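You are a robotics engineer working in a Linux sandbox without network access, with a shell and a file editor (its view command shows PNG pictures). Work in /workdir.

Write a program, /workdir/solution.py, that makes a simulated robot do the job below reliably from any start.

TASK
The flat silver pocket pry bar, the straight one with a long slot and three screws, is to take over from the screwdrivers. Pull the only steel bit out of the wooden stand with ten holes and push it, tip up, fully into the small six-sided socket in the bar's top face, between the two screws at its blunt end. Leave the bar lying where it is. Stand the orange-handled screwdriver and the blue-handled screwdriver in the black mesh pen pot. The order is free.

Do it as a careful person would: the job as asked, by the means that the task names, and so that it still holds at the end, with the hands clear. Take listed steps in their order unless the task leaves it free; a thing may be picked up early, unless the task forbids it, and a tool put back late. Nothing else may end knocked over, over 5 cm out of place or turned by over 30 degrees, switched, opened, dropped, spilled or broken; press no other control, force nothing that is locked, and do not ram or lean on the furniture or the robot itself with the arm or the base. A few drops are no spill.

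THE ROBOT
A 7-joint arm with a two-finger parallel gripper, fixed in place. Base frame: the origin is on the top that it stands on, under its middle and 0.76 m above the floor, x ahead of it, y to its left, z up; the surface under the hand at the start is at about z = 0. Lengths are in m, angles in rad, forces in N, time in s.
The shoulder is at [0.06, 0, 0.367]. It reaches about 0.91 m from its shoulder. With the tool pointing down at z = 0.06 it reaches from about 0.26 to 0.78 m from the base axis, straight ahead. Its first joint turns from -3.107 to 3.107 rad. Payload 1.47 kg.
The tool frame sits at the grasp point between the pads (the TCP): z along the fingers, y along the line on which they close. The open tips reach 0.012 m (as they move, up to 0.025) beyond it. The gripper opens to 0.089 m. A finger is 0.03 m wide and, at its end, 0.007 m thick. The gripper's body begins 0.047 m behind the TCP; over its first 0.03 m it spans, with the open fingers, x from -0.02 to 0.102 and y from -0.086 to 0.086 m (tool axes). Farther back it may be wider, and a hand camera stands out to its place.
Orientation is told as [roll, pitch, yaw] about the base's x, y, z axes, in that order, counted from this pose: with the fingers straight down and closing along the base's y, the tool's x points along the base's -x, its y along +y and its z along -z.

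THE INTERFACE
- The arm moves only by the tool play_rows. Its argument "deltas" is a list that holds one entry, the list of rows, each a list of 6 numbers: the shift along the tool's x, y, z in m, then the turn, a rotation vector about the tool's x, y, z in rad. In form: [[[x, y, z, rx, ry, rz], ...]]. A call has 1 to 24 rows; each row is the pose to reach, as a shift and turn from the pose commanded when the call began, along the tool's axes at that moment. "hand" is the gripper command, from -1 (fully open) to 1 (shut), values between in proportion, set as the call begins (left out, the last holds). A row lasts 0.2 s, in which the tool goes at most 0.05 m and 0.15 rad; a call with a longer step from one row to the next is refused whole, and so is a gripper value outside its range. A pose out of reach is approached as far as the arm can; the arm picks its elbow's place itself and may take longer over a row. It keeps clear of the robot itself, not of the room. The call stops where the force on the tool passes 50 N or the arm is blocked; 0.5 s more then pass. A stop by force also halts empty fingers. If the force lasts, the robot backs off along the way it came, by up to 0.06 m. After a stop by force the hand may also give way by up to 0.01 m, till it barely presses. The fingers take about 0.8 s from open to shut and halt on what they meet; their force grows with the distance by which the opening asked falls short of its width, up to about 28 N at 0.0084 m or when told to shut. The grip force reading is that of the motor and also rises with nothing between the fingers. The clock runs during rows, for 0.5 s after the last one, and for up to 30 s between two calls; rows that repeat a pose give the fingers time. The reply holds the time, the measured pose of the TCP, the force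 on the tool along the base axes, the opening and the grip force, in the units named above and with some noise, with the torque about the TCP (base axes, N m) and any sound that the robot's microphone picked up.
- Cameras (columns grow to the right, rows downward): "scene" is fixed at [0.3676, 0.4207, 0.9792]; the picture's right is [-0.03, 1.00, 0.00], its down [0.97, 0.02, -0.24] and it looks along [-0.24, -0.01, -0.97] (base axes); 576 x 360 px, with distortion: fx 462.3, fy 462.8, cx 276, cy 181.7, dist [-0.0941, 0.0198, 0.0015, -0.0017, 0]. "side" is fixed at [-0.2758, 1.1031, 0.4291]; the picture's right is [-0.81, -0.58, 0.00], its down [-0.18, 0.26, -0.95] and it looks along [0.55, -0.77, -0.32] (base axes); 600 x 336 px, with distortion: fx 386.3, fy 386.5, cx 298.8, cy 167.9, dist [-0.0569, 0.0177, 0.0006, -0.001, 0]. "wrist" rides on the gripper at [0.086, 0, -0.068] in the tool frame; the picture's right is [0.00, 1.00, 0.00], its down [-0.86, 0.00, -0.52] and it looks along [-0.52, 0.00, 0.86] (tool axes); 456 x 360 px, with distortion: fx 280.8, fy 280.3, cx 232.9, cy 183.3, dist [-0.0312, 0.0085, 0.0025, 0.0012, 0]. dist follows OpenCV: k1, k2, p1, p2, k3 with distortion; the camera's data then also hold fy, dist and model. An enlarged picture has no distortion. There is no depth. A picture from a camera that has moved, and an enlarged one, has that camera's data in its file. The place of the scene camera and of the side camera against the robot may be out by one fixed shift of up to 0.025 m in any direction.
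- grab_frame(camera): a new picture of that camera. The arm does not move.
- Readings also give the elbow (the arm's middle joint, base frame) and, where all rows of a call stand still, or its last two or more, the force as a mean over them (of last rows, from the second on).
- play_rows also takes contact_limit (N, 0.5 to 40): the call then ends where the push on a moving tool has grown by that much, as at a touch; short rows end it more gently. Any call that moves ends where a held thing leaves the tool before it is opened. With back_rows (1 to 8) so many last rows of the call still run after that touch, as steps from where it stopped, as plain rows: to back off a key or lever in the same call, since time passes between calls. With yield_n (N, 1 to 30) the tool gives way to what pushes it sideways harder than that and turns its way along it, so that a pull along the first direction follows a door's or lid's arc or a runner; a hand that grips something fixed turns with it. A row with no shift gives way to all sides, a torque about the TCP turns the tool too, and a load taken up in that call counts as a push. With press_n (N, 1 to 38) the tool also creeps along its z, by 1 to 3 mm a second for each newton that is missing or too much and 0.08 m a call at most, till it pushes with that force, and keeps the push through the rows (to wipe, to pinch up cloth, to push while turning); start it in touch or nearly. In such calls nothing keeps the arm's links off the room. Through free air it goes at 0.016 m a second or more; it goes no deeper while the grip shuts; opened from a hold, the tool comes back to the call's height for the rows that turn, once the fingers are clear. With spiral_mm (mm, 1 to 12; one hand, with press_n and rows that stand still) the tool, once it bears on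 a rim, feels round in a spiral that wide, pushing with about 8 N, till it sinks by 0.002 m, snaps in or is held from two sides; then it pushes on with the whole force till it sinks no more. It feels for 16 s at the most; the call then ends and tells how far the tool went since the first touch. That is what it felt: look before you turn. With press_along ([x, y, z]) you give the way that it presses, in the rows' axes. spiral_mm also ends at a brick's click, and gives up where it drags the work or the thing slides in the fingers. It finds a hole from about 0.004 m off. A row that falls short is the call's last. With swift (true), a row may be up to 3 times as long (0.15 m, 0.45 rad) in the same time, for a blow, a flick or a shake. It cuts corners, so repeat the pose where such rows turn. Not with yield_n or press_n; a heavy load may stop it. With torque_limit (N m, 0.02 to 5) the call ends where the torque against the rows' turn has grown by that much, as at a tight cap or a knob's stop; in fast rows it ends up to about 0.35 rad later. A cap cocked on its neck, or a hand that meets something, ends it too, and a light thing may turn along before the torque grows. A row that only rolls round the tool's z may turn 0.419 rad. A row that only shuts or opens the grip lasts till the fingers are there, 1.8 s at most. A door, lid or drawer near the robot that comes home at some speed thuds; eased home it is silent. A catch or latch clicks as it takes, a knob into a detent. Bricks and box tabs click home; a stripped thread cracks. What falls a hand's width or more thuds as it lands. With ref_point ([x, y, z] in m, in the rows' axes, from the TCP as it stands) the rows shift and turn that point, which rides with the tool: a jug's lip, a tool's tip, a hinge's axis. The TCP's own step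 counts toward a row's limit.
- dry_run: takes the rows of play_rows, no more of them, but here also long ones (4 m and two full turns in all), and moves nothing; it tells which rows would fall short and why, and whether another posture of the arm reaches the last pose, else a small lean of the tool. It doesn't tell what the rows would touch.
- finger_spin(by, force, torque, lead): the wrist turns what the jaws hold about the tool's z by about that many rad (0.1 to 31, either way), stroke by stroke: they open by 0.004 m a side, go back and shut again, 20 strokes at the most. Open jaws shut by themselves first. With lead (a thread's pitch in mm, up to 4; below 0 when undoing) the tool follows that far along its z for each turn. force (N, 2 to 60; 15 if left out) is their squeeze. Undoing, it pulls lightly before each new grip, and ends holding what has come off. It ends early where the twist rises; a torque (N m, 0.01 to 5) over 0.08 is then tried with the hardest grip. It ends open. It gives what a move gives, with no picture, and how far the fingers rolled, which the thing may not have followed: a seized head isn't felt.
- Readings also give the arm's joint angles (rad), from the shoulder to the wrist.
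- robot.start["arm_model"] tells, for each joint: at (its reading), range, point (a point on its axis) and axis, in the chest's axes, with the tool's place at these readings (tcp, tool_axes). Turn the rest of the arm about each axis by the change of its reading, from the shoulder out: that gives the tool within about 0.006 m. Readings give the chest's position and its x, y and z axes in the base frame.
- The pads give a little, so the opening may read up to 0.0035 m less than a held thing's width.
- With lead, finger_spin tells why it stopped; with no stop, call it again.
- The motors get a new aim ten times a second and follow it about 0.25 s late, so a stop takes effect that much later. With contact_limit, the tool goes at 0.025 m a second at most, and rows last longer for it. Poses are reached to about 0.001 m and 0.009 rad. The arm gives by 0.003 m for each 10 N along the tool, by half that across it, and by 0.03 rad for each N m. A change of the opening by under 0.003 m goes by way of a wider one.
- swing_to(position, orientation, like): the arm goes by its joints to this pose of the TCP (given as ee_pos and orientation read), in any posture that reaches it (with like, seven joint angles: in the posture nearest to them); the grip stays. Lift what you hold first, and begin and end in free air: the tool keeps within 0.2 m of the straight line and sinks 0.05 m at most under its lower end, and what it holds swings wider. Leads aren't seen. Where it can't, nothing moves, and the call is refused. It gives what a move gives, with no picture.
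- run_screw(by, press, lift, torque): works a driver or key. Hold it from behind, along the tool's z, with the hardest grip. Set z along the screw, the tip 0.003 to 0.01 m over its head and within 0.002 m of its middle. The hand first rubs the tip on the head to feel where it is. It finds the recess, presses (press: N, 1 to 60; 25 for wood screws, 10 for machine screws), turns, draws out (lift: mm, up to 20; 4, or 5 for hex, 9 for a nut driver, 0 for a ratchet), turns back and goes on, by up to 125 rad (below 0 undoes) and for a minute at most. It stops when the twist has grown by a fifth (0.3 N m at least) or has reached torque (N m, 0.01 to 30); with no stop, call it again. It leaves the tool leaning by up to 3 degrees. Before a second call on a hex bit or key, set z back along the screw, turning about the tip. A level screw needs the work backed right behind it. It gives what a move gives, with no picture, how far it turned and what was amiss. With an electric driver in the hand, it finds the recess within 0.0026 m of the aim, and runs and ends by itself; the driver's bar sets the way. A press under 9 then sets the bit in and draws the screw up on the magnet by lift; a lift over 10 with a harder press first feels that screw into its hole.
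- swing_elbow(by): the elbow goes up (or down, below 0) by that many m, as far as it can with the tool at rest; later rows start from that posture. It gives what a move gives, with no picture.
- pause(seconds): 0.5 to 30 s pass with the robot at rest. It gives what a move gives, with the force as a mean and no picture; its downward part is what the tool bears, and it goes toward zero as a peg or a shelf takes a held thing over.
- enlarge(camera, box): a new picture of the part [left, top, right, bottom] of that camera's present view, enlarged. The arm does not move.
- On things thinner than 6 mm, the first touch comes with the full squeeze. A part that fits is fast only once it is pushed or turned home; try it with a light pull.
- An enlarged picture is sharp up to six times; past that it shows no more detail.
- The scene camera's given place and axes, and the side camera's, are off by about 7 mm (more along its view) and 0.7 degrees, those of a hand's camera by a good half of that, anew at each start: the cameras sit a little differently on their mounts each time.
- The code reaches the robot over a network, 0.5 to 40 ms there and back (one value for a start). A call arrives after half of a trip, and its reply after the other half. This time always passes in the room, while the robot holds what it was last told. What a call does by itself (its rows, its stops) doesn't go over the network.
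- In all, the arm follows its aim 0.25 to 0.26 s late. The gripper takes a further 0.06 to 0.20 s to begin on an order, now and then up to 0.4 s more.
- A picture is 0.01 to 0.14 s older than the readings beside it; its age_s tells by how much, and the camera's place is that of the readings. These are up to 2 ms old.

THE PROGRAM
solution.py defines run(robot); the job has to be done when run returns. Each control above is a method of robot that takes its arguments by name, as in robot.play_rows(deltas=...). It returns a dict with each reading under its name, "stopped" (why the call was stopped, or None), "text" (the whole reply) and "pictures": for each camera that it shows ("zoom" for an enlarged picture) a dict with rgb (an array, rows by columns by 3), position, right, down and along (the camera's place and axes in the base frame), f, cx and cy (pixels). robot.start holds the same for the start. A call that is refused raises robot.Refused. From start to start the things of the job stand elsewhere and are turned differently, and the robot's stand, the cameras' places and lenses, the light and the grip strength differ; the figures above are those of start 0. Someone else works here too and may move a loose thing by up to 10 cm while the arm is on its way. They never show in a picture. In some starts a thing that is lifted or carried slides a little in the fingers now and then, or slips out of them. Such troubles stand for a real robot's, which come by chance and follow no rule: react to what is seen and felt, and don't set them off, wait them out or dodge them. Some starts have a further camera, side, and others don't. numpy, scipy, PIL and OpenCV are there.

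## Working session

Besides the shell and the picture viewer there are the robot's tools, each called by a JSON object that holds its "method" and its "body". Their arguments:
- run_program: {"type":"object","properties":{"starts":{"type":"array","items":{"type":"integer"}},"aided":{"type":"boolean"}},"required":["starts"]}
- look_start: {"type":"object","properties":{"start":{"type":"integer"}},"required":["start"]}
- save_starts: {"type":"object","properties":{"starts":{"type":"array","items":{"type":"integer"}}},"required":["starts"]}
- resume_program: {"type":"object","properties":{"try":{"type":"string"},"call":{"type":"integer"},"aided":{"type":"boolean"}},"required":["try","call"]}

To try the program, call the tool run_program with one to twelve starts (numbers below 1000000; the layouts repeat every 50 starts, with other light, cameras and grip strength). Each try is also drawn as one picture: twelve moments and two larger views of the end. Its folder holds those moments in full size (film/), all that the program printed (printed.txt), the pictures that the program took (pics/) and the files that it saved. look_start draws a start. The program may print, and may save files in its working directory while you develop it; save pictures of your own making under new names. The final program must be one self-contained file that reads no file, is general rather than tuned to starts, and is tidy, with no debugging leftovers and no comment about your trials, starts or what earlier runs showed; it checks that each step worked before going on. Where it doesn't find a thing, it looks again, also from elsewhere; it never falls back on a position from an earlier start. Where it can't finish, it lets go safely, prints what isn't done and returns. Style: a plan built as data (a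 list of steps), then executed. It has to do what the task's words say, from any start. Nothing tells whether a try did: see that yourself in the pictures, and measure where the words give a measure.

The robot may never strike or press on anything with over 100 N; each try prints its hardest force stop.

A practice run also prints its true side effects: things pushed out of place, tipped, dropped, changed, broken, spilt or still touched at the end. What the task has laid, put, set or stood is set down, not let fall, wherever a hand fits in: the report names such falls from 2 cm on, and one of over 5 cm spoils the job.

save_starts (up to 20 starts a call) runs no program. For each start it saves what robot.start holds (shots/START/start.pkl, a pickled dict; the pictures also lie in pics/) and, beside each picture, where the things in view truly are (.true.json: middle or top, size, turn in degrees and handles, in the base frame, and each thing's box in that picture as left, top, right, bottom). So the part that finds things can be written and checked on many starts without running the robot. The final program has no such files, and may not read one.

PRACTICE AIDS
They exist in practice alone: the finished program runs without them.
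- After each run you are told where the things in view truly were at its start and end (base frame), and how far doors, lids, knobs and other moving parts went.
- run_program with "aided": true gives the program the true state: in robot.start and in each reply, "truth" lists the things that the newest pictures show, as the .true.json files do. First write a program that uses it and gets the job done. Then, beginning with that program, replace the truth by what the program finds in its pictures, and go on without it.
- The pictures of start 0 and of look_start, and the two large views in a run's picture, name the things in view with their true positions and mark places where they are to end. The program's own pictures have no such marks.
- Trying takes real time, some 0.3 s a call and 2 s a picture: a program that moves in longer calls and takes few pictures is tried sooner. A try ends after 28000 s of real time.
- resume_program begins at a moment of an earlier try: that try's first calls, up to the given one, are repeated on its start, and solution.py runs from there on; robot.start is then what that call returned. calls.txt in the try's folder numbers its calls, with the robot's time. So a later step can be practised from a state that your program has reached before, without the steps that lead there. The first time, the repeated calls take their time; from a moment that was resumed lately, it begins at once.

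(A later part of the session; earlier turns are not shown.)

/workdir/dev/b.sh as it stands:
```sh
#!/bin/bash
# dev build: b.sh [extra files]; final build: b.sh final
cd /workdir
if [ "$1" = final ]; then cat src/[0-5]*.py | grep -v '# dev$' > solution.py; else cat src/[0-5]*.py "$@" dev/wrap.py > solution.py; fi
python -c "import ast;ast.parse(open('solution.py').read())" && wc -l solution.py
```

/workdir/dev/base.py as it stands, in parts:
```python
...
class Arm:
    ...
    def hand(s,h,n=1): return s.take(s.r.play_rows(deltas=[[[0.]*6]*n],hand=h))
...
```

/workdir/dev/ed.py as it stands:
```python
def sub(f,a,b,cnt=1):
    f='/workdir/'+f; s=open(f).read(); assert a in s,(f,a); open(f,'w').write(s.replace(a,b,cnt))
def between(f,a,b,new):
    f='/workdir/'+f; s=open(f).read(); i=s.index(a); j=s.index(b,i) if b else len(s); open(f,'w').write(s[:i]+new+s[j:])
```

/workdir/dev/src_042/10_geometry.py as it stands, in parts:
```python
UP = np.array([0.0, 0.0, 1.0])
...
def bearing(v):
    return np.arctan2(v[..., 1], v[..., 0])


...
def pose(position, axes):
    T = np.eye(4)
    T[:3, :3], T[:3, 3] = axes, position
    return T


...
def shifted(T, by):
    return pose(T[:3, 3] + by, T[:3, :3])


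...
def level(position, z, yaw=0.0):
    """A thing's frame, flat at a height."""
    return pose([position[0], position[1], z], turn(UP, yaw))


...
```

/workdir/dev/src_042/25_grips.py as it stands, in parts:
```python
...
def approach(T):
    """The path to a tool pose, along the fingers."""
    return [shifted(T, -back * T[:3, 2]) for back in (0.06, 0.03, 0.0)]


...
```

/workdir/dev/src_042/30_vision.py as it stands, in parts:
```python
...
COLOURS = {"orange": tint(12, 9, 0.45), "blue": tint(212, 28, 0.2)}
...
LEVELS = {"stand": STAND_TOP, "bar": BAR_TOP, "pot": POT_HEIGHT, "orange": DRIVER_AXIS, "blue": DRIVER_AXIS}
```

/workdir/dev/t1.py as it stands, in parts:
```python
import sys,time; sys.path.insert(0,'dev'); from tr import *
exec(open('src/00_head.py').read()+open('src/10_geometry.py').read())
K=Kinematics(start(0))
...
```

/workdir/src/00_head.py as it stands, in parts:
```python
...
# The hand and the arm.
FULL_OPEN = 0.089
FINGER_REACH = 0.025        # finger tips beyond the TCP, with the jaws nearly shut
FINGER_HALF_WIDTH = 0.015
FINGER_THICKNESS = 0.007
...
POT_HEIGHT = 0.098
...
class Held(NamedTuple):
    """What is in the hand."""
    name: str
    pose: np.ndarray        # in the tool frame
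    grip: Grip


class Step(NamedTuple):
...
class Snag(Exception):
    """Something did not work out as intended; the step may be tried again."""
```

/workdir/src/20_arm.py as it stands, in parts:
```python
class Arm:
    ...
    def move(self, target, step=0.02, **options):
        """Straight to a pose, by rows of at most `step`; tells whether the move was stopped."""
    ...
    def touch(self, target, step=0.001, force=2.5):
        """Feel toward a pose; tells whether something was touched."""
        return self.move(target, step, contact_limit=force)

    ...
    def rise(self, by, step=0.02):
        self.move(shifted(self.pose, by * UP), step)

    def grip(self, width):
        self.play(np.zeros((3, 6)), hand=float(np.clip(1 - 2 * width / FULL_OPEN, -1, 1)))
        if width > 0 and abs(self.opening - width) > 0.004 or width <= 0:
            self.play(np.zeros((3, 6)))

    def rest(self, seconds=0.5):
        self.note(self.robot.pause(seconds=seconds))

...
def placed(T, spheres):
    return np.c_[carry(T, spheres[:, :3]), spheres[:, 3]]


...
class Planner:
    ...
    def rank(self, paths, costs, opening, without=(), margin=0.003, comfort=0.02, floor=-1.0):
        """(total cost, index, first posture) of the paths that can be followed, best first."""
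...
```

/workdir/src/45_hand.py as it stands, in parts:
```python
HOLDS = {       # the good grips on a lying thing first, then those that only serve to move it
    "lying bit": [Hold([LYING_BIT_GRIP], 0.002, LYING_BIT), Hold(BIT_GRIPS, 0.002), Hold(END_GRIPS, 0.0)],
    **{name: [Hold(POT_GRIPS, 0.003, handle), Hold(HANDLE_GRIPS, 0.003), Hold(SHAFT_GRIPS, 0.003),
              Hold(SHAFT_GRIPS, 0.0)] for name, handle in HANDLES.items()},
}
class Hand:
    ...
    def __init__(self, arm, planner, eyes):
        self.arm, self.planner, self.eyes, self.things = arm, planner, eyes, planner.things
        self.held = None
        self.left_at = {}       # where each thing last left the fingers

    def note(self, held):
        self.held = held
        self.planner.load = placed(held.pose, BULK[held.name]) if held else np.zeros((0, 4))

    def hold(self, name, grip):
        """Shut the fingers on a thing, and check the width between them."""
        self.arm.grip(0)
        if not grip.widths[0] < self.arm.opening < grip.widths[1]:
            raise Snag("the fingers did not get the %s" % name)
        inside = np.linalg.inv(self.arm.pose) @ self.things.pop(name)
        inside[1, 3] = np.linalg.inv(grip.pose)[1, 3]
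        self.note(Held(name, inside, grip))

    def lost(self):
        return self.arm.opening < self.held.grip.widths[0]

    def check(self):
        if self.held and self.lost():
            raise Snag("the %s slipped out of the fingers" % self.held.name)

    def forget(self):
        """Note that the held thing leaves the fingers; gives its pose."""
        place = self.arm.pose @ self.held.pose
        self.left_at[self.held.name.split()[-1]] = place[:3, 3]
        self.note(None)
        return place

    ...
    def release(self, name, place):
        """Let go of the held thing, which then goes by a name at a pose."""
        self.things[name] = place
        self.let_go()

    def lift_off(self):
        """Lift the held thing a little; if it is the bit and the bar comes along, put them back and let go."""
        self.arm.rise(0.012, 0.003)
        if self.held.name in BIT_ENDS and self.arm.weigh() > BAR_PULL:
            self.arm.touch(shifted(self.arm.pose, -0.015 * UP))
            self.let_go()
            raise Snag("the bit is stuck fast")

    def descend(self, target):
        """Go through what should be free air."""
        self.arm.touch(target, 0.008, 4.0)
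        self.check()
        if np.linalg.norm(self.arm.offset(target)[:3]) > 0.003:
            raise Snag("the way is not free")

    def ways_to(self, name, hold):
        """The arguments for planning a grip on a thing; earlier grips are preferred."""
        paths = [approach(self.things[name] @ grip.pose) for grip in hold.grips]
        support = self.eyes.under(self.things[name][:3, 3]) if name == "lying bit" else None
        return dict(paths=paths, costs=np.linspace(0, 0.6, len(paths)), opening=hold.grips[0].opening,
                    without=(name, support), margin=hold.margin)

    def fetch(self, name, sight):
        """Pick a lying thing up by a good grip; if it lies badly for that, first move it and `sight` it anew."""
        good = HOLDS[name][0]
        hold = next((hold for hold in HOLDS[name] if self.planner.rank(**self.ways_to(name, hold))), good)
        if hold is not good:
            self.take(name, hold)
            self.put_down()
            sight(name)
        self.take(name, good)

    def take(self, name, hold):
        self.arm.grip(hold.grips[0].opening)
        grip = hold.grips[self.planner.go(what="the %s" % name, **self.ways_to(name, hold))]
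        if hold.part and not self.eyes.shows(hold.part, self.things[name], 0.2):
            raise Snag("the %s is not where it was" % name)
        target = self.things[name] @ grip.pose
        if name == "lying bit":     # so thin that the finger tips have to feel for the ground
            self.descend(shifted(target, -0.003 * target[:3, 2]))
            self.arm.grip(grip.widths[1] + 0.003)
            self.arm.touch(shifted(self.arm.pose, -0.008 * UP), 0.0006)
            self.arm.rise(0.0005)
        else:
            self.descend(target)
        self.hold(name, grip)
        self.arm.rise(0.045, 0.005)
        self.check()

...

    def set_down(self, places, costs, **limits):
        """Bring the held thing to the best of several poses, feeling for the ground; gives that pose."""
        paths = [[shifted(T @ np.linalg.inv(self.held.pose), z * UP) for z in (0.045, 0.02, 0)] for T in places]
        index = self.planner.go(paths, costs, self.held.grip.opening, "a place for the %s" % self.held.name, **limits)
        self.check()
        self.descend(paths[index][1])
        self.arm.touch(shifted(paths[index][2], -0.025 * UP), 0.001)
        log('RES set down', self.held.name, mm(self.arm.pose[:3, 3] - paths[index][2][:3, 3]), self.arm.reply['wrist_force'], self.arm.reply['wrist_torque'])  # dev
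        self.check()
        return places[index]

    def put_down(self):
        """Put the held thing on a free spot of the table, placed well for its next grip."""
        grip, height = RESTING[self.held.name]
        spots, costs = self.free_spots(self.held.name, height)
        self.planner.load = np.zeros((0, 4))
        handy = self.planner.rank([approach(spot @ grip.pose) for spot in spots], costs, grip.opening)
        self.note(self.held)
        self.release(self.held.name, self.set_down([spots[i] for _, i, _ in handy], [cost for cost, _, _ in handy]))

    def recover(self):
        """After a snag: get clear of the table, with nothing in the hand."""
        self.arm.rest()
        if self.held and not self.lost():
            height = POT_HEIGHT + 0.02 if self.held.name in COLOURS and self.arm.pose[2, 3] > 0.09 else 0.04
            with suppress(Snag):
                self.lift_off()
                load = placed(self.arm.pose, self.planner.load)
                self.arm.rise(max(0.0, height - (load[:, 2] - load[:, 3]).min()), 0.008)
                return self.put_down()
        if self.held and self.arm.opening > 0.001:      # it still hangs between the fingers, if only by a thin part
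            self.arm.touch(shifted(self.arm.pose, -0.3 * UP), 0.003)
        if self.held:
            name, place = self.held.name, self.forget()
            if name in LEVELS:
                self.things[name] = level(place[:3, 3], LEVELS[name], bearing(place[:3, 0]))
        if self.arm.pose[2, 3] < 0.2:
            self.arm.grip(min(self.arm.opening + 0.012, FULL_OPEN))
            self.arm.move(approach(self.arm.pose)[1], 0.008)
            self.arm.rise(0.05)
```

```bash
cd /workdir && cat dev/wrap.py; grep -n "robot.start\|start\[" src/*.py; ls runs/047_start132; grep -n "not free\|slipped" runs/047_start132/printed.txt runs/047_start132/log.txt | head; grep -n "self.things" src/40_eyes.py
```

```text
# ---------------------------------------------------------------- development only
import pickle, time, functools
_T = {}; _N = [0]; _LOG = open('log.txt', 'w'); _t0 = time.time(); _VIEWS = []
_NAMES = {'stand': 'bit stand', 'bar': 'pocket pry bar', 'pot': 'pen pot', 'orange': 'cross screwdriver', 'blue': 'flat screwdriver'}
def log(*a):
    print('%4.0fs #%d' % (time.time() - _t0, _N[0]), *a, file=_LOG, flush=True)
def mm(v): return np.round(np.asarray(v) * 1000, 1).tolist()
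def _truth(o):
    for t in o.get('truth') or []: _T[t['name']] = t
class Spy:
    def __init__(s, r): s.r = r; s.start = r.start; s.Refused = r.Refused; _truth(r.start)
    def __getattr__(s, k):
        def call(**kw):
            try: o = getattr(s.r, k)(**kw)
            except s.Refused as e: log('REFUSED', k, e); raise
            _truth(o)
            if k == 'enlarge': _N[0] += 1; s.last = o['pictures']['zoom']; s.truth = o.get('truth')
            elif k != 'dry_run':
                _PATH.append((_N[0], k, o['joint angles'], o['opening'], _PL[0].load.copy()))
                log('  ', k, {a: b for a, b in kw.items() if a in ('hand', 'contact_limit', 'press_n', 'spiral_mm')}, 't=%.1f' % o['clock'], mm(o['ee_pos']), 'w=%.1f' % (o['opening'] * 1000), 'F', o.get('mean force', o['wrist_force']), (o['stopped'] or '')[:90], *[l for l in o['text'].split('\n') if 'sound' in l or 'hear' in l])
            return o
        return call
_shoot = Eyes.shoot
def shoot(self, points=None, camera='wrist'):
    v = _shoot(self, points, camera); r = self.arm.robot
    p = dict(r.last); cv2.imwrite('v%03d.png' % _N[0], p.pop('rgb')[..., ::-1])
    _VIEWS.append(dict(n=_N[0], pic=p, camera=camera, correction=self.corrections[camera].copy(), tool=self.arm.pose, things=dict(self.things), truth=r.truth, caller=__import__('sys')._getframe(1).f_code.co_name))
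    pickle.dump(_VIEWS, open('views.pkl', 'wb')); v.n = _N[0]; v.name = camera
    return v
Eyes.shoot = shoot
_search = Shape.search
def search(self, view, plane, radius, pitch, swing=np.pi, count=1):
    fits = _search(self, view, plane, radius, pitch, swing, count)
    name = ([k for k, v in SHAPES.items() if v is self] + ['H' + k for k, v in HANDLES.items() if v is self] + [k for k, v in globals().items() if v is self])[0]
    if name not in ('HOLE', 'UPRIGHT_BIT') and radius != 0.001:
        t = _T.get(_NAMES.get(name))
        if name == 'UPRIGHT_BIT': t = _T.get('size fifteen star bit')
        if name in ('LYING_BIT', 'BIT_ON_WOOD'): t = _T.get('size fifteen star bit')
        log('S', name, getattr(view, 'name', ''), getattr(view, 'n', ''), 'r=%g p=%g' % (radius, pitch), *['| %.2f %s %.1f%s' % (s, mm(F[:3, 3]), np.degrees(bearing(F[:3, 0])), ' err %s' % mm(F[:2, 3] - t['centre'][:2]) if t else '') for s, F in fits[:3]])
    return fits
Shape.search = search
_init = Snag.__init__
def snag(self, *a): _init(self, *a); log('SNAG', *a)
Snag.__init__ = snag
_PATH = []; _PL = []
_pinit = Planner.__init__
def pinit(self, *a): _pinit(self, *a); _PL.append(self)
Planner.__init__ = pinit
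_run = run
def run(robot):
    try: _run(Spy(robot))
    finally: pickle.dump((_PATH, {k: v for k, v in robot.start.items() if k != 'pictures'}), open('path.pkl', 'wb')); print('real %.0fs, %d pictures' % (time.time() - _t0, _N[0]))
src/10_geometry.py:70:        model = start["arm_model"]
src/10_geometry.py:71:        chest = pose(start["chest position"], np.array(start["chest axes"]).T)
src/20_arm.py:8:        self.model = Kinematics(robot.start)
src/20_arm.py:10:        self.note(robot.start)
src/40_eyes.py:12:        self.lenses = {name: View(picture) for name, picture in arm.robot.start["pictures"].items()}
calls.txt
film
film.png
log.txt
path.pkl
pics
printed.txt
solution.py
v001.png
v002.png
v003.png
v004.png
v005.png
v006.png
v007.png
v008.png
v009.png
v010.png
v011.png
v012.png
v013.png
v014.png
v015.png
v016.png
v017.png
v018.png
v019.png
v020.png
v021.png
v022.png
v023.png
v024.png
v025.png
v026.png
v027.png
v028.png
v029.png
v030.png
v031.png
v032.png
v033.png
v034.png
v035.png
v036.png
v037.png
v038.png
v039.png
v040.png
v041.png
v042.png
v043.png
v044.png
v045.png
v046.png
v047.png
v048.png
v049.png
v050.png
v051.png
v052.png
v053.png
v054.png
v055.png
v056.png
v057.png
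v058.png
v059.png
v060.png
v061.png
v062.png
v063.png
v064.png
v065.png
v066.png
v067.png
v068.png
v069.png
v070.png
v071.png
v072.png
v073.png
v074.png
v075.png
v076.png
v077.png
v078.png
v079.png
v080.png
v081.png
v082.png
v083.png
v084.png
v085.png
v086.png
v087.png
v088.png
v089.png
v090.png
v091.png
v092.png
v093.png
v094.png
v095.png
v096.png
v097.png
v098.png
v099.png
v100.png
v101.png
v102.png
v103.png
v104.png
v105.png
v106.png
v107.png
v108.png
v109.png
v110.png
v111.png
v112.png
v113.png
v114.png
v115.png
v116.png
v117.png
v118.png
v119.png
v120.png
v121.png
v122.png
v123.png
v124.png
v125.png
v126.png
v127.png
v128.png
v129.png
v130.png
v131.png
v132.png
v133.png
v134.png
v135.png
v136.png
v137.png
v138.png
v139.png
v140.png
v141.png
v142.png
v143.png
v144.png
v145.png
v146.png
v147.png
v148.png
v149.png
v150.png
v151.png
v152.png
v153.png
v154.png
v155.png
v156.png
v157.png
v158.png
v159.png
v160.png
v161.png
v162.png
v163.png
v164.png
v165.png
v166.png
v167.png
v168.png
v169.png
v170.png
v171.png
v172.png
v173.png
v174.png
v175.png
v176.png
v177.png
v178.png
v179.png
views.pkl
runs/047_start132/printed.txt:5:stand the blue screwdriver in the pot: the way is not free
runs/047_start132/printed.txt:6:stand the blue screwdriver in the pot: the way is not free
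runs/047_start132/printed.txt:7:stand the blue screwdriver in the pot: the way is not free
runs/047_start132/log.txt:437: 650s #104 SNAG the way is not free
runs/047_start132/log.txt:521: 750s #132 SNAG the way is not free
runs/047_start132/log.txt:571: 804s #147 SNAG the way is not free
11:        self.arm, self.planner, self.things = arm, planner, planner.things
59:            self.things[name] = fit
70:        if len(self.things) > 1:
71:            return np.mean([T[:3, 3] for T in self.things.values()], 0) * FLAT
94:        for name, T in list(self.things.items()):
98:                    self.things[name] = fit
106:            if name in self.things:
107:                before = self.things[name]
111:                elif self.in_sight(SHAPES[name].extent(self.things[name]), self.arm.pose) > 0.85:
112:                    return self.things[name]
120:        view = self.shoot(SHAPES["stand"].extent(self.things["stand"], 0.012))
121:        score, stand = SHAPES["stand"].search(view, self.things["stand"], 0.016, 0.0012, 0.06)[0]
124:        self.things["stand"] = stand
138:        shape, guess = SHAPES["stand"], self.things["stand"]
152:        rough = dict(self.things)
157:            self.things.update({name: shifted(T, shift) for name, T in rough.items() if self.things[name] is T})
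203:        score, end = BLUNT_END.search(view, self.things["bar"] @ pose(SOCKET, np.eye(3)), 0.007, 0.00025, 0.08)[0]
208:        self.things["bar"] = socket @ pose(-SOCKET, np.eye(3))
214:        self.things.pop(name + " in pot", None)
226:        self.things[name + " in pot"] = drivers[(total - 8 * steepness).argmax()]
232:                     if np.all(np.abs(carry(np.linalg.inv(self.things[name]), point)[:2]) < half)), None)
236:        local = carry(np.linalg.inv(self.things["bar"]), point)[:2]
275:                    self.things[name] = pose(middle, (fit if score > other_score else other)[:3, :3])
285:        for name, T in self.things.items():
297:            stops.append((self.things[name][:3, 3], list(carry(self.things[name], spots + BIT_RADIUS * UP))))
```

```bash
cd /workdir && cat src/40_eyes.py
```

```text
SURE = {"stand": 0.45, "bar": 0.43, "pot": 0.33, "orange": 0.42, "blue": 0.36}      # scores that count as found
TOPS = {"stand": (0.064, 0.028), "bar": (0.078, 0.009)}     # half sizes of the tops on which the bit may come to lie


class Eyes:
    """Takes pictures, and keeps the places of the things and the wrist camera's calibration up to date."""

    def __init__(self, arm, planner):
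        self.arm, self.planner, self.things = arm, planner, planner.things
        self.lenses = {name: View(picture) for name, picture in arm.robot.start["pictures"].items()}
        self.mount = np.linalg.inv(arm.pose) @ self.lenses["wrist"].given
        self.corrections = {name: np.eye(4) for name in self.lenses}

    def shoot(self, points=None, camera="wrist"):
        """A new picture, enlarged round the given points."""
        lens, correction = self.lenses[camera], self.corrections[camera]
        half = middle = lens.size / 2
        if points is not None:
            uv = project(lens.K, (self.arm.pose @ self.mount if camera == "wrist" else lens.given) @ correction, points)
            half = half * np.clip((np.ptp(uv, axis=0) / lens.size).max(), 1 / 6, 1)
            middle = np.clip((uv.min(0) + uv.max(0)) / 2, half, lens.size - half)
        window = np.rint(np.r_[middle - half, middle + half]).astype(int).tolist()
        return View(self.arm.robot.enlarge(camera=camera, box=window)["pictures"]["zoom"], correction)

    def in_sight(self, points, tool):
        """The share of the points that the wrist camera sees past the hand and its load, from a tool pose."""
        lens, camera = self.lenses["wrist"], self.mount @ self.corrections["wrist"]
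        points = carry(np.linalg.inv(tool), points)
        inside = np.all(np.abs(project(lens.K, camera, points) / lens.size - 0.5) < 0.5, 1)
        hand = np.vstack([*hand_balls(self.arm.opening), self.planner.load])
        towards = hand[:, :3] - camera[:3, 3]
        along = unit(points - camera[:3, 3]) @ towards.T
        hidden = (along > 0.04) & ((towards ** 2).sum(1) - along ** 2 < (hand[:, 3] + 0.003) ** 2)
        return np.mean(inside & ~hidden.any(1))

    def look_at(self, point, distance=0.3, slant=0.0, yaw=None, aside=0.0, extent=None):
        """Point the wrist camera at a place; if possible at this slant and tool yaw, and with `extent` in sight."""
        paths, costs = [], []
        for angle, lean, far in product(np.arange(18) * np.pi / 9, (-0.12, 0.2, 0.54, 0.8), (1.0, 1.25, 1.5)):
            T = upright(np.zeros(3), angle) @ pose(np.zeros(3), turn([0, 1, 0], 0.54 - lean))
            T = shifted(T, point - carry(T @ self.mount, unit(np.array([aside, -0.12, 1.0])) * distance * far))
            paths.append([T])
            costs.append(abs(lean - 0.12 - slant) + (far - 1) + (0 if yaw is None else abs(wrap(angle - yaw)))
                         + (0 if extent is None else 5 * (1 - self.in_sight(extent, T))))
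        self.planner.go(paths, costs, self.arm.opening, "look at a thing", margin=0.02, comfort=0.04, floor=None)
        self.arm.rest()

    def confirm(self, name, guess, camera="wrist"):
        """Check a guess in an enlargement; notes the thing's pose if it is there."""
        view = self.shoot(SHAPES[name].extent(guess, 0.022), camera)
        score, fit = SHAPES[name].search(view, guess, 0.018, 0.001, 0.08)[0]
        if name == "bar" and score > 0.3:       # its outline alone does not tell its ends apart
            fits = [BAR_DETAILS.search(view, spun(fit, yaw), 0.018, 0.0006, 0.03)[0] for yaw in (0, np.pi)]
            detail, fit = max(fits, key=lambda fit: fit[0])
            score = np.sqrt(score * detail)
        if score > SURE[name]:
            self.things[name] = fit
        return score > SURE[name]

    def spot(self, name, view, centre, radius, camera="wrist", count=2):
        """Search a wide picture for a thing, nearer places first."""
        fits = SHAPES[name].search(view, level(centre, LEVELS[name]), radius, 0.002, count=count)
        fits.sort(key=lambda fit: 0.3 * np.linalg.norm(fit[1][:2, 3] - centre[:2]) - fit[0])
        return any(score > 0.5 * SURE[name] and self.confirm(name, guess, camera) for score, guess in fits)

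    def middle(self):
        """The middle of the work: among the things found, else where the scene camera looks."""
        if len(self.things) > 1:
            return np.mean([T[:3, 3] for T in self.things.values()], 0) * FLAT
        camera = self.lenses["scene"].given
        return onto_level(camera[:3, 3], camera[:3, 3] + camera[:3, 2], 0.0)

    def survey(self, names):
        """Find things anywhere: with the scene camera, then with both cameras from several places of the arm."""
        missing = list(names)
        for offset in [None, np.zeros(3), *ring(0.16, 0, 4)]:
            if offset is not None:
                try:
                    self.look_at(self.middle() + offset, 0.45)
                except Snag:
                    continue
            for camera in ("scene",) if offset is None else ("wrist", "scene"):
                view = self.shoot(camera=camera)
                missing = [name for name in missing if not self.spot(name, view, self.middle(), 0.44, camera, 5)]
                if not missing:
                    return
        raise Snag("not found: %s" % ", ".join(missing))

    def refresh(self, wanted):
        """Update all the things that the wrist camera has in view; tells whether the wanted one is among them."""
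        view, seen = self.shoot(), set()
        for name, T in list(self.things.items()):
            if name == wanted or name in SHAPES and self.in_sight(SHAPES[name].extent(T), self.arm.pose) > 0.9:
                score, fit = SHAPES[name].search(view, T, 0.04, 0.0015, 0.1)[0]
                if score > SURE[name] and name != wanted:
                    self.things[name] = fit
                elif score > 0.7 * SURE[name] and self.confirm(name, fit) or self.spot(name, view, T[:3, 3], 0.14):
                    seen.add(name)
        return wanted in seen

    def inspect(self, name, **how):
        """Get a thing's exact pose from close by, wherever it has gone."""
        for _ in range(3):
            if name in self.things:
                before = self.things[name]
                self.look_at(before[:3, 3], extent=SHAPES[name].extent(before, 0.008), **how)
                if not self.refresh(name):
                    how = dict(how, slant=0.4, yaw=self.arm.yaw + 2)
                elif self.in_sight(SHAPES[name].extent(self.things[name]), self.arm.pose) > 0.85:
                    return self.things[name]
                else:
                    continue
            self.survey([name])
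        raise Snag("the %s is not to be seen clearly" % name)

    def holes(self):
        """An enlargement of the stand, with the score and the place of each of its holes."""
        view = self.shoot(SHAPES["stand"].extent(self.things["stand"], 0.012))
        score, stand = SHAPES["stand"].search(view, self.things["stand"], 0.016, 0.0012, 0.06)[0]
        if score < 0.8 * SURE["stand"]:
            raise Snag("the stand is not where it was")
        self.things["stand"] = stand
        fits = [HOLE.search(view, level(hole, STAND_TOP), 0.003, 0.0003)[0] for hole in carry(stand, STAND_HOLES)]
        return view, np.array([fit[0] for fit in fits]), np.array([fit[1][:3, 3] for fit in fits])

    def align(self, tools, cameras):
        """Split the camera's offsets from the tool's readings into a part that turns with the hand and the rest."""
        terms = np.vstack([np.c_[T[:3, :3], np.eye(3)[:, :2]] for T in tools])
        parts = np.linalg.lstsq(terms, (cameras - tools)[:, :3, 3].ravel(), rcond=None)[0]
        self.mount[:3, 3] = parts[:3]
        self.arm.bias[:2] += parts[3:]
        self.arm.note(self.arm.reply)

    def gauge(self):
        """Correct the wrist camera's place along its line of sight, by the size at which it shows the stand."""
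        shape, guess = SHAPES["stand"], self.things["stand"]
        self.look_at(guess[:3, 3], extent=shape.extent(guess, 0.02))
        _, guess = shape.search(self.shoot(), guess, 0.12, 0.002, 0.1)[0]
        view, best = self.shoot(shape.extent(guess, 0.022)), SURE["stand"]
        for ahead in np.arange(-6, 7) * 0.004:
            correction = pose(ahead * UP, np.eye(3))
            view.camera = view.given @ correction
            score, _ = shape.search(view, guess, 0.01, 0.0012, 0.04)[0]
            if score > best:
                best, self.corrections["wrist"] = score, correction
        log('RES gauge %.2f' % best, mm(self.corrections['wrist'][:3, 3]))  # dev

    def calibrate(self):
        """Correct the wrist camera's pose so that the stand's holes lie in the same places from every side."""
        rough = dict(self.things)
        self.gauge()
        centre = self.inspect("stand")[:3, 3]
        shift = centre - rough["stand"][:3, 3]
        if np.linalg.norm(shift) < 0.04:
            self.things.update({name: shifted(T, shift) for name, T in rough.items() if self.things[name] is T})
        sights, tools, yaw = [self.holes()], [self.arm.pose], self.arm.yaw
        viewpoints = (-1, 0.22, -0.35), (0, 0.165, 0.0), (1, 0.22, 0.35), (0.5, 0.22, 0.0), (-0.5, 0.22, 0.0)
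        for side, distance, aside in viewpoints:
            with suppress(Snag):
                if len(sights) < 4:
                    self.look_at(centre, distance, 0.42, yaw + 2.1 * side, aside)
                    sights.append(self.holes())
                    tools.append(self.arm.pose)
        given = np.array([view.given for view, _, _ in sights])
        self.align(np.array(tools), given)
        rays = np.array([carry(np.linalg.inv(view.camera), places) for view, _, places in sights])
        clear = np.array([scores > 0.75 * np.median(scores) for _, scores, _ in sights])[..., None]

        def correction(x):
            return pose(x[:3], Rotation.from_rotvec(x[3:]).as_matrix())

        def misfit(x):
            cameras = given @ correction(x)
            places = onto_level(cameras[:, None, :3, 3], carry(cameras, rays), STAND_TOP)
            mean = (places * clear).sum(0) / np.maximum(clear.sum(0), 1)
            scatter = (places - mean)[clear[..., 0], :2].ravel()
            return np.r_[scatter / 0.00015, (x - start) / np.repeat([0.004, 0.007], 3)]

        start = np.r_[self.corrections["wrist"][:3, 3], 0, 0, 0]
        fit = least_squares(misfit, start, loss="soft_l1", x_scale=0.004)
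        log('RES calibration', mm(fit.x), len(sights), clear.sum(), np.percentile(np.abs(fit.fun), 80).round(1))  # dev
        if clear.sum() < 24 or np.percentile(np.abs(fit.fun), 80) > 3:
            raise Snag("the views of the stand do not agree")
        self.corrections["wrist"] = correction(fit.x)
        self.holes()

    def star(self, tip, radius=0.003):
        """Look closely for an upright bit's star-shaped tip; gives its score and pose."""
        self.arm.rest()
        view = self.shoot(tip + ring(0.015, 0, 4))
        return STAR.search(view, level(tip, tip[2]), radius, 0.00012)[0]

    def shows(self, shape, place, least, within=0.006):
        """Whether a new picture shows a shape where it is expected."""
        self.arm.rest()
        score, fit = shape.search(self.shoot(shape.extent(place, 2 * within)), place, within, 0.0007, 0.04)[0]
        return score > least and np.linalg.norm(fit[:3, 3] - place[:3, 3]) < within

    def socket(self, view):
        """The exact pose of the socket's mouth, if the view shows it; also updates the bar's."""
        score, end = BLUNT_END.search(view, self.things["bar"] @ pose(SOCKET, np.eye(3)), 0.007, 0.00025, 0.08)[0]
        if score < 0.25:
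            return None
        score, mouth = MOUTH.search(view, end, 0.0006, 0.00012, 0.0)[0]
        socket = pose((mouth if score > 0.4 else end)[:3, 3], end[:3, :3])
        self.things["bar"] = socket @ pose(-SOCKET, np.eye(3))
        return socket

    def in_pot(self, name):
        """Whether a screwdriver stands in the pot, as seen from two sides; notes its pose if so."""
        pot = self.inspect("pot")
        self.things.pop(name + " in pot", None)
        drivers = standing_drivers(pot)
        handles = carry(drivers, np.outer(np.linspace(-0.078, -0.022, 8), [1, 0, 0]))
        yaw, scores = self.arm.yaw, []
        for side in (-1, 1):
            self.look_at(pot[:3, 3] + 0.03 * UP, 0.26, 0.42, yaw + side * 1.2)
            scores.append(self.shoot(handles.reshape(-1, 3)).stands_out(COLOURS[name], handles, 0.012).mean(1))
        scores, total = np.array(scores), np.sum(scores, 0)
        log('in pot', name, np.round(scores[:, total.argmax()], 2), _T.get(_NAMES[name]))  # dev
        if total.max() < 0.8 or scores[:, total.argmax()].min() < 0.25:
            return False
        steepness = np.abs(drivers[:, 2, 0])        # left to itself, a screwdriver leans as far as the pot lets it
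        self.things[name + " in pot"] = drivers[(total - 8 * steepness).argmax()]
        return True

    def under(self, point):
        """The thing whose top is under a point, if it is not the table."""
        return next((name for name, half in TOPS.items()
                     if np.all(np.abs(carry(np.linalg.inv(self.things[name]), point)[:2]) < half)), None)

    def in_slot(self, point):
        """Whether a point is over the bar's slot, which holds the bar's own bits."""
        local = carry(np.linalg.inv(self.things["bar"]), point)[:2]
        return np.all((BAR_SLOT.min(0) < local) & (local < BAR_SLOT.max(0)))

    def ground(self, origin, through, height):
        """Where a line of sight comes to a height over the stand, the bar or the table, and over which of them."""
        for name in TOPS:
            point = onto_level(origin, through, LEVELS[name] + height)
            if self.under(point) == name:
                return point, name
        return onto_level(origin, through, height), None

    def loose_bit(self, place):
        """What is most like the bit in an enlargement round a place: its score, its pose and how it rests."""
        view = self.shoot(place + ring(0.029, 0, 4))
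        (axis, support), (foot, _) = (self.ground(view.camera[:3, 3], place, height) for height in (BIT_RADIUS, 0.0))
        shape, pitch = (BIT_ON_WOOD, 0.00025) if support == "stand" else (LYING_BIT, 0.0004)
        finds = []
        for _, rough in shape.search(view, level(axis, axis[2]), 0.018, 0.0005, count=2):
            if self.under(rough[:3, 3]) == support and not self.in_slot(rough[:3, 3]):
                finds = [(*shape.search(view, spun(rough, yaw), 0.003, pitch, 0.08)[0], "lying bit")
                         for yaw in (0, np.pi)]
                break
        for _, rough in UPRIGHT_BIT.search(view, level(foot, foot[2]), 0.018, 0.0003, count=3):
            score, tip = STAR.search(view, shifted(rough, BIT_LENGTH * UP), 0.0015, 0.00012)[0]
            finds.append((score, shifted(tip, -BIT_LENGTH * UP), "upright bit"))
        best = max(finds, key=lambda find: find[0]); t = _T.get('size fifteen star bit', {})  # dev
        log('RES loose %.2f' % best[0], best[2], mm(ends_of(best[2], best[1]).mean(0)), '%.0f' % np.degrees(bearing(best[1][:3, 0])), 'true', t.get('centre'), t.get('yaw'), t.get('foot_top_z'))  # dev
        return max(finds, key=lambda find: find[0])

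    def sight_bit(self, name, guess):
        """Look closely for the loose bit from up to four sides; notes its pose once two views agree on it."""
        place, earlier = ends_of(name, guess).mean(0), []
        for side in np.array([0.5, -0.5, 0, 1]) * np.pi:
            self.look_at(place, 0.17, 0.25, bearing(guess[:3, 0]) + side, extent=place + ring(0.015, 0, 6))
            (score, fit, name), eye = self.loose_bit(place), carry(self.arm.pose, self.mount[:3, 3])
            for other_score, other, other_name, other_eye in earlier:
                apart = np.linalg.norm(ends_of(name, fit) - ends_of(other_name, other), axis=1).max()
                if score + other_score > 0.9 and apart < 0.004 and np.linalg.norm(eye - other_eye) > 0.025:
                    middle = np.average([fit[:3, 3], other[:3, 3]], 0, [score ** 3, other_score ** 3])
                    self.things[name] = pose(middle, (fit if score > other_score else other)[:3, :3])
                    return True
            earlier.append((score, fit, name, eye))
            if len(earlier) > 1 and max(find[0] for find in earlier) < 0.36:
                break
        return False

    def specks(self, centre):
        """Places round a centre where a new picture shows something small and light on the bare table."""
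        view, parts = self.shoot(), []
        for name, T in self.things.items():
            shapes = [HANDLES[name], SHAFT] if name in HANDLES else [SHAPES[name]] if name in SHAPES else []
            parts += [np.vstack([top, top * FLAT]) for top in (shape.extent(T, 0.003) for shape in shapes)]
        table = view.cover(centre + ring(0.16, 0, 16)) & ~view.cover(*parts)
        places = [onto_level(view.camera[:3, 3], point, BIT_RADIUS) for point in view.specks(table, 3)]
        return [place for place in places if self.planner.outside(place) < 0.18]

    def comb(self, near):
        """Search the table and the tops of the stand and the bar for the bit, nearer places first; notes its pose."""
        grid = near * FLAT + np.array([(x, y, 0) for x, y in product(np.arange(-3, 4) * 0.14, repeat=2)])
        stops = [(tile, []) for tile in [near * FLAT, *grid[self.planner.outside(grid) < 0.1]]]
        for name, spots in (("stand", STAND_HOLES), ("bar", np.outer(np.arange(-2, 3), [0.03, 0, 0]))):
            stops.append((self.things[name][:3, 3], list(carry(self.things[name], spots + BIT_RADIUS * UP))))
        stops.sort(key=lambda stop: np.linalg.norm(stop[0] - near) + 0.05 * bool(stop[1]))
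        for i, (centre, places) in enumerate(stops):
            with suppress(Snag):
                self.look_at(centre, 0.2 if places else 0.25, 0.2, self.arm.yaw + (2.5 if i == 1 else 0))
                finds = sorted(map(self.loose_bit, places or self.specks(centre)), key=lambda find: -find[0])
                if any(score > 0.33 and self.sight_bit(name, T) for score, T, name in finds[:2]):
                    return True
        return False
```

```bash
cd /workdir && cp -r src dev/src_047 && cat > dev/e7.py <<'EOF'
import sys; sys.path.insert(0,'dev')
from ed import *
sub('src/00_head.py','''    pose: np.ndarray        # in the tool frame
    grip: Grip
''','''    pose: np.ndarray        # in the tool frame
    grip: Grip
    least: float            # the opening below which it has slipped
''')
H='src/45_hand.py'
sub(H,'''        self.left_at = {}       # where each thing last left the fingers
''','''        self.left_at = {}       # where each thing last left the fingers
        self.blocked = []       # the holds with which the hand has lately failed to get down
''')
sub(H,"self.note(Held(name, inside, grip))","self.note(Held(name, inside, grip, max(grip.widths[0], self.arm.opening - 0.003)))")
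sub(H,"return self.arm.opening < self.held.grip.widths[0]","return self.arm.opening < self.held.least")
sub(H,'raise Snag("the %s slipped out of the fingers" % self.held.name)','raise Snag("the %s slipped in the fingers" % self.held.name)')
sub(H,'''        hold = next((hold for hold in HOLDS[name] if self.planner.rank(**self.ways_to(name, hold))), good)
''','''        holds = sorted(HOLDS[name], key=lambda hold: sum(hold is other for other in self.blocked))
        hold = next((hold for hold in holds if self.planner.rank(**self.ways_to(name, hold))), good)
''')
sub(H,'''        else:
            self.descend(target)
        self.hold(name, grip)
''','''        else:
            self.blocked.append(hold)
            self.descend(target)
            self.blocked.clear()
        self.hold(name, grip)
''')
sub(H,'''    def set_down(self, places, costs, **limits):
        """Bring the held thing to the best of several poses, feeling for the ground; gives that pose."""
        paths = [[shifted(T @ np.linalg.inv(self.held.pose), z * UP) for z in (0.045, 0.02, 0)] for T in places]
''','''    def set_down(self, places, costs, above=0.045, **limits):
        """Bring the held thing to the best of several poses, feeling for the ground; gives that pose."""
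        paths = [[shifted(T @ np.linalg.inv(self.held.pose), z * UP) for z in (above, 0.02, 0)] for T in places]
''')
sub(H,'''        self.release(self.held.name, self.set_down([spots[i] for _, i, _ in handy], [cost for cost, _, _ in handy]))
''','''        place = self.set_down([spots[i] for _, i, _ in handy], [cost for cost, _, _ in handy], above=0.11)
        self.release(self.held.name, place)
''')
between(H,'    def recover(self):',None,'''    def recover(self):
        """After a snag: get clear of the table, with nothing in the hand."""
        self.arm.rest()
        if self.held and self.arm.pose[2, 3] > 0.15:    # from up here, even what has slipped is to be carried down
            self.note(self.held._replace(least=SHUT))
        if self.held and not self.lost():
            height = POT_HEIGHT + 0.02 if self.held.name in COLOURS and self.arm.pose[2, 3] > 0.09 else 0.04
            with suppress(Snag):
                self.lift_off()
                load = placed(self.arm.pose, self.planner.load)
                self.arm.rise(max(0.0, height - (load[:, 2] - load[:, 3]).min()), 0.008)
                return self.put_down()
        hanging = self.held and self.arm.opening > SHUT
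        if hanging:
            self.arm.touch(shifted(self.arm.pose, -0.3 * UP), 0.003)
        if self.held:
            name, place = self.held.name, self.forget()
            if name in LEVELS:
                self.things[name] = level(place[:3, 3], LEVELS[name], bearing(place[:3, 0]))
        if hanging or self.arm.pose[2, 3] < 0.2:
            self.arm.grip(min(self.arm.opening + 0.012, FULL_OPEN))
            self.arm.move(approach(self.arm.pose)[1], 0.008)
            self.arm.rise(0.05)
''')
sub('src/00_head.py','''FULL_OPEN = 0.089
''','''FULL_OPEN = 0.089
SHUT = 0.001                # greatest opening that shut, empty fingers read
''')
EOF
python dev/e7.py && grep -n "stand_driver" -A0 src/*.py; grep -n "floor\b" runs/047_start1[23]*/log.txt | head -3; grep -B3 "RES floor" runs/047_start12*/log.txt | grep contact_limit | sed 's/.*t=/t=/' | cut -c1-70 | head -12; grep -n "SNAG" runs/047_start131/log.txt
```

```text
src/50_job.py:282:    def stand_driver(self, name):
--
src/55_plan.py:11:         actions=[Job.take_driver, Job.stand_driver], check=Job.driver_stands, subject=("orange",)),
--
src/55_plan.py:13:         actions=[Job.take_driver, Job.stand_driver], check=Job.driver_stands, subject=("blue",)),
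runs/047_start128/log.txt:172: 305s #35 RES floor [1.0, 0.6, 1.5] elev 49
runs/047_start128/log.txt:226: 387s #49 RES floor [-0.6, 0.7, -0.1] elev 43
runs/047_start129/log.txt:165: 295s #33 RES floor [1.1, -0.4, -0.2] elev 48
t=194.6 [158.0, 365.1, 212.6] w=25.4 F [-0.6, 1.1, -0.8] 
t=197.1 [156.9, 368.8, 164.9] w=25.4 F [1.0, 0.5, -0.3] 
t=200.2 [157.6, 368.2, 154.1] w=25.4 F [-0.9, 0.1, 0.4] stopped in row
t=266.0 [123.9, 365.6, 214.7] w=26.0 F [-0.4, 0.6, -0.3] 
t=269.3 [126.3, 367.5, 167.2] w=26.0 F [0.1, 0.6, -1.1] 
t=272.6 [125.6, 367.3, 154.5] w=26.0 F [-0.3, -0.8, 0.2] stopped in ro
t=179.7 [378.5, 327.8, 210.6] w=26.1 F [0.4, 0.3, -0.3] 
t=182.2 [377.7, 332.0, 164.3] w=26.1 F [0.1, 0.0, -0.2] 
t=185.9 [377.8, 332.4, 153.0] w=26.1 F [0.4, -0.1, -0.6] stopped in ro
t=338.9 [345.3, 349.1, 211.0] w=25.9 F [0.4, -0.4, -1.1] 
t=341.2 [350.2, 347.0, 167.8] w=25.9 F [-0.9, -0.1, 0.2] 
t=344.8 [349.4, 347.9, 155.3] w=25.9 F [0.2, -0.6, 0.0] stopped in row
153: 287s #34 SNAG a swing was stopped: the held thing left the tool; the commanded pose is now the measured one
220: 396s #55 SNAG the orange screwdriver met something on its way into the pot
224: 400s #55 SNAG a swing was stopped: the held thing left the tool; the commanded pose is now the measured one
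314: 535s #80 SNAG a swing was stopped: the held thing left the tool; the commanded pose is now the measured one
```

```bash
cd /workdir && cat > dev/e8.py <<'EOF'
import sys; sys.path.insert(0,'dev')
from ed import *
H='src/45_hand.py'
sub(H,'''        if self.held and self.arm.pose[2, 3] > 0.15:    # from up here, even what has slipped is to be carried down
            self.note(self.held._replace(least=SHUT))
''','''        if self.held and self.arm.pose[2, 3] > 0.2 and SHUT < self.arm.opening < self.held.least:
            self.note(self.held._replace(least=SHUT))       # it has only slid, and is to be carried down all the same
            self.arm.rise(0.06, 0.008)
''')
EOF
python dev/e8.py; sed -n 195,226p runs/047_start131/log.txt | cut -c1-200; grep -n "" runs/047_start131/calls.txt | sed -n 1,6p; sed -n 425,440p runs/047_start132/log.txt | cut -c1-200; cat dev/drop.py
```

```text
 357s #51 S BAR_DETAILS wrist 51 r=0.018 p=0.0006 | 0.47 [179.5, 550.5, 9.5] 85.5
 358s #51 S BAR_DETAILS wrist 51 r=0.018 p=0.0006 | 0.24 [180.3, 554.7, 9.5] -93.4
 360s #51 S bar wrist 50 r=0.14 p=0.002 | 0.44 [176.5, 530.3, 9.5] 82.8 | 0.27 [179.9, 612.7, 9.5] -84.7
 364s #52 S bar wrist 52 r=0.018 p=0.001 | 0.41 [178.9, 539.7, 9.5] 85.5
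 365s #52 S BAR_DETAILS wrist 52 r=0.018 p=0.0006 | 0.51 [179.7, 550.6, 9.5] 85.6
 369s #52 S BAR_DETAILS wrist 52 r=0.018 p=0.0006 | 0.20 [180.5, 554.8, 9.5] -93.4
 369s #52 S orange wrist 50 r=0.04 p=0.0015 | 0.55 [33.2, 660.2, 11.5] 62.8
 372s #53 S orange wrist 53 r=0.018 p=0.001 | 0.54 [34.1, 660.4, 11.5] 62.8
 373s #53    play_rows {'hand': 0.05617977528089879} t=198.9 [-15.4, 651.9, 190.2] w=41.9 F [-0.06, 0.04, 0.04] 
 375s #53    swing_to {} t=202.9 [-5.9, 582.8, 83.5] w=41.9 F [-0.4, -0.2, -0.3] 
 376s #53    pause {} t=204.0 [-6.1, 582.8, 83.5] w=41.9 F [0.08, -0.07, -0.3] 
 378s #54 S Horange wrist 54 r=0.006 p=0.0007 | 0.76 [31.4, 660.1, 11.5] 64.0
 379s #54    play_rows {'contact_limit': 4.0} t=207.3 [7.8, 606.9, 30.5] w=41.9 F [0.2, 1.2, 0.2] 
 380s #54    play_rows {'hand': 1.0} t=208.8 [7.7, 606.8, 30.6] w=26.0 F [-0.04, 0.07, 0.35] 
 381s #54    play_rows {} t=209.9 [7.7, 606.8, 30.6] w=26.0 F [0.07, 0.38, 0.61] 
 382s #54    play_rows {} t=212.4 [7.7, 607.6, 76.1] w=18.5 F [1.2, 0.0, -0.2] 
 385s #54    swing_to {} t=214.3 [-4.2, 625.9, 120.5] w=17.9 F [0.8, 0.2, -0.4] 
 387s #54    swing_to {} t=216.0 [33.4, 548.3, 150.1] w=17.9 F [-0.6, 0.1, -0.2] 
 388s #54    swing_to {} t=217.8 [91.4, 453.3, 269.1] w=17.9 F [-0.6, 0.0, -0.3] 
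 389s #54    pause {} t=218.8 [91.5, 453.5, 269.3] w=17.9 F [-0.3, 0.05, -0.6] 
 392s #55 S RIM wrist 55 r=0.006 p=0.0007 | 0.54 [175.8, 402.4, 98.0] 0.0
 392s #55 RES pot way [ 0.62 -0.35 -0.71] [] 0.15
 393s #55    play_rows {} t=220.2 [96.9, 451.0, 328.9] w=17.9 F [-0.8, -0.4, -0.6] 
 394s #55    play_rows {} t=222.5 [204.1, 389.9, 328.6] w=17.9 F [0.4, -0.6, -0.6] 
 396s #55    play_rows {'contact_limit': 3.0} t=226.6 [199.1, 392.0, 249.4] w=15.1 F [0.0, -0.8, 0.3] stopped in row 18: the force on the tool changed by as much as was asked; the commanded po
 396s #55 SNAG the orange screwdriver met something on its way into the pot
 397s #55    pause {} t=227.7 [199.0, 392.2, 249.6] w=15.1 F [-0.19, -0.18, -0.82] 
 398s #55    play_rows {'contact_limit': 2.5} t=228.6 [198.6, 392.0, 249.2] w=14.5 F [-0.1, -0.8, 0.2] stopped in row 2: the force on the tool changed by as much as was asked; the commanded pos
 400s #55    swing_to {} t=230.5 [162.0, 374.2, 263.0] w=0.0 F [0.6, 0.2, 1.6] the held thing left the tool; the commanded pose is now the measured one heard: thud
 400s #55 SNAG a swing was stopped: the held thing left the tool; the commanded pose is now the measured one
 401s #55    pause {} t=231.6 [159.7, 373.8, 261.4] w=0.0 F [0.2, 0.03, 0.02] 
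 403s #55    swing_to {} t=233.2 [169.0, 372.5, 304.0] w=0.0 F [-0.6, -0.3, -0.4] 
1:1 0.1 s enlarge
2:2 1.8 s enlarge
3:3 8.5 s enlarge
4:4 11.0 s enlarge
5:5 13.3 s enlarge
6:6 15.9 s enlarge
 637s #101    swing_to {} t=493.1 [474.8, 127.8, 267.4] w=11.9 F [0.1, -0.4, 0.2] 
 638s #101    swing_to {} t=494.5 [584.5, 184.1, 188.3] w=11.9 F [-0.1, -0.3, -0.7] 
 639s #101    pause {} t=495.5 [584.3, 183.8, 188.2] w=11.9 F [0.02, -0.01, -0.16] 
 640s #102 S bar wrist 102 r=0.04 p=0.0015 | 0.45 [427.8, 280.4, 9.5] 43.3
 640s #102 S blue wrist 102 r=0.04 p=0.0015 | 0.05 [586.5, 259.6, 11.5] -3.1
 641s #102 S blue wrist 102 r=0.14 p=0.002 | 0.48 [718.6, 207.5, 11.5] 58.4 | 0.32 [660.7, 126.4, 11.5] -128.6
 643s #103 S blue wrist 103 r=0.018 p=0.001 | 0.53 [722.7, 205.2, 11.5] 56.9
 644s #103    play_rows {'hand': 0.05617977528089879} t=498.3 [584.4, 183.9, 188.2] w=42.0 F [0.15, -0.15, 0.1] 
 645s #103    swing_to {} t=500.3 [672.3, 126.7, 81.8] w=42.0 F [-1.0, -0.2, -0.8] 
 646s #103    pause {} t=501.3 [672.0, 127.1, 81.9] w=42.0 F [-0.23, 0.03, 0.18] 
 647s #104 S Hblue wrist 104 r=0.006 p=0.0007 | 0.67 [723.3, 205.3, 11.5] 56.8
 650s #104    play_rows {'contact_limit': 4.0} t=504.7 [688.7, 152.1, 36.7] w=42.0 F [0.2, 0.4, 0.0] stopped in row 8: the force on the tool changed by as much as was asked; the commanded pos
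 650s #104 SNAG the way is not free
 651s #104    pause {} t=505.7 [687.9, 151.8, 36.7] w=42.0 F [-0.33, 0.05, -0.06] 
 651s #104    play_rows {'hand': -0.21348314606741603} t=507.2 [687.9, 151.8, 35.8] w=54.0 F [-0.12, -0.09, 0.15] 
 652s #104    play_rows {} t=508.6 [679.7, 138.6, 61.8] w=54.0 F [-0.3, -0.5, -0.5] 


# dev: let the bit fall on purpose, once, somewhere between the stand and the socket
_go_to_socket = Job.go_to_socket
def go_to_socket(self):
    if not getattr(self, 'dropped', 0):
        self.dropped = 1
        rng = np.random.default_rng(int(abs(self.things['bar'][0, 3]) * 100) + 7 * DROP_SEED)
        a, b = self.arm.pose[:3, 3], carry(self.things['bar'], SOCKET)
        t = rng.uniform(0.25, 0.85)
        self.arm.move(shifted(self.arm.pose, (b - a) * [1, 1, 0] * t))
        log('RES drop at', t, mm(self.arm.pose[:3, 3]))
        if DROP_MOVING:
            d = heading(rng.uniform(0, 6.28)) @ self.arm.pose[:3, :3]
            self.arm.play([np.r_[d * 0.02 * (i + 1), 0, 0, 0] for i in range(3)], hand=0.6)
        else:
            self.arm.grip(0.015)
        self.arm.grip(0)
        self.hand.check()
    return _go_to_socket(self)
Job.go_to_socket = go_to_socket
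PLAN[:] = PLAN[:3]
```

```bash
cd /workdir && dev/b.sh
```

```text
1670 solution.py
```

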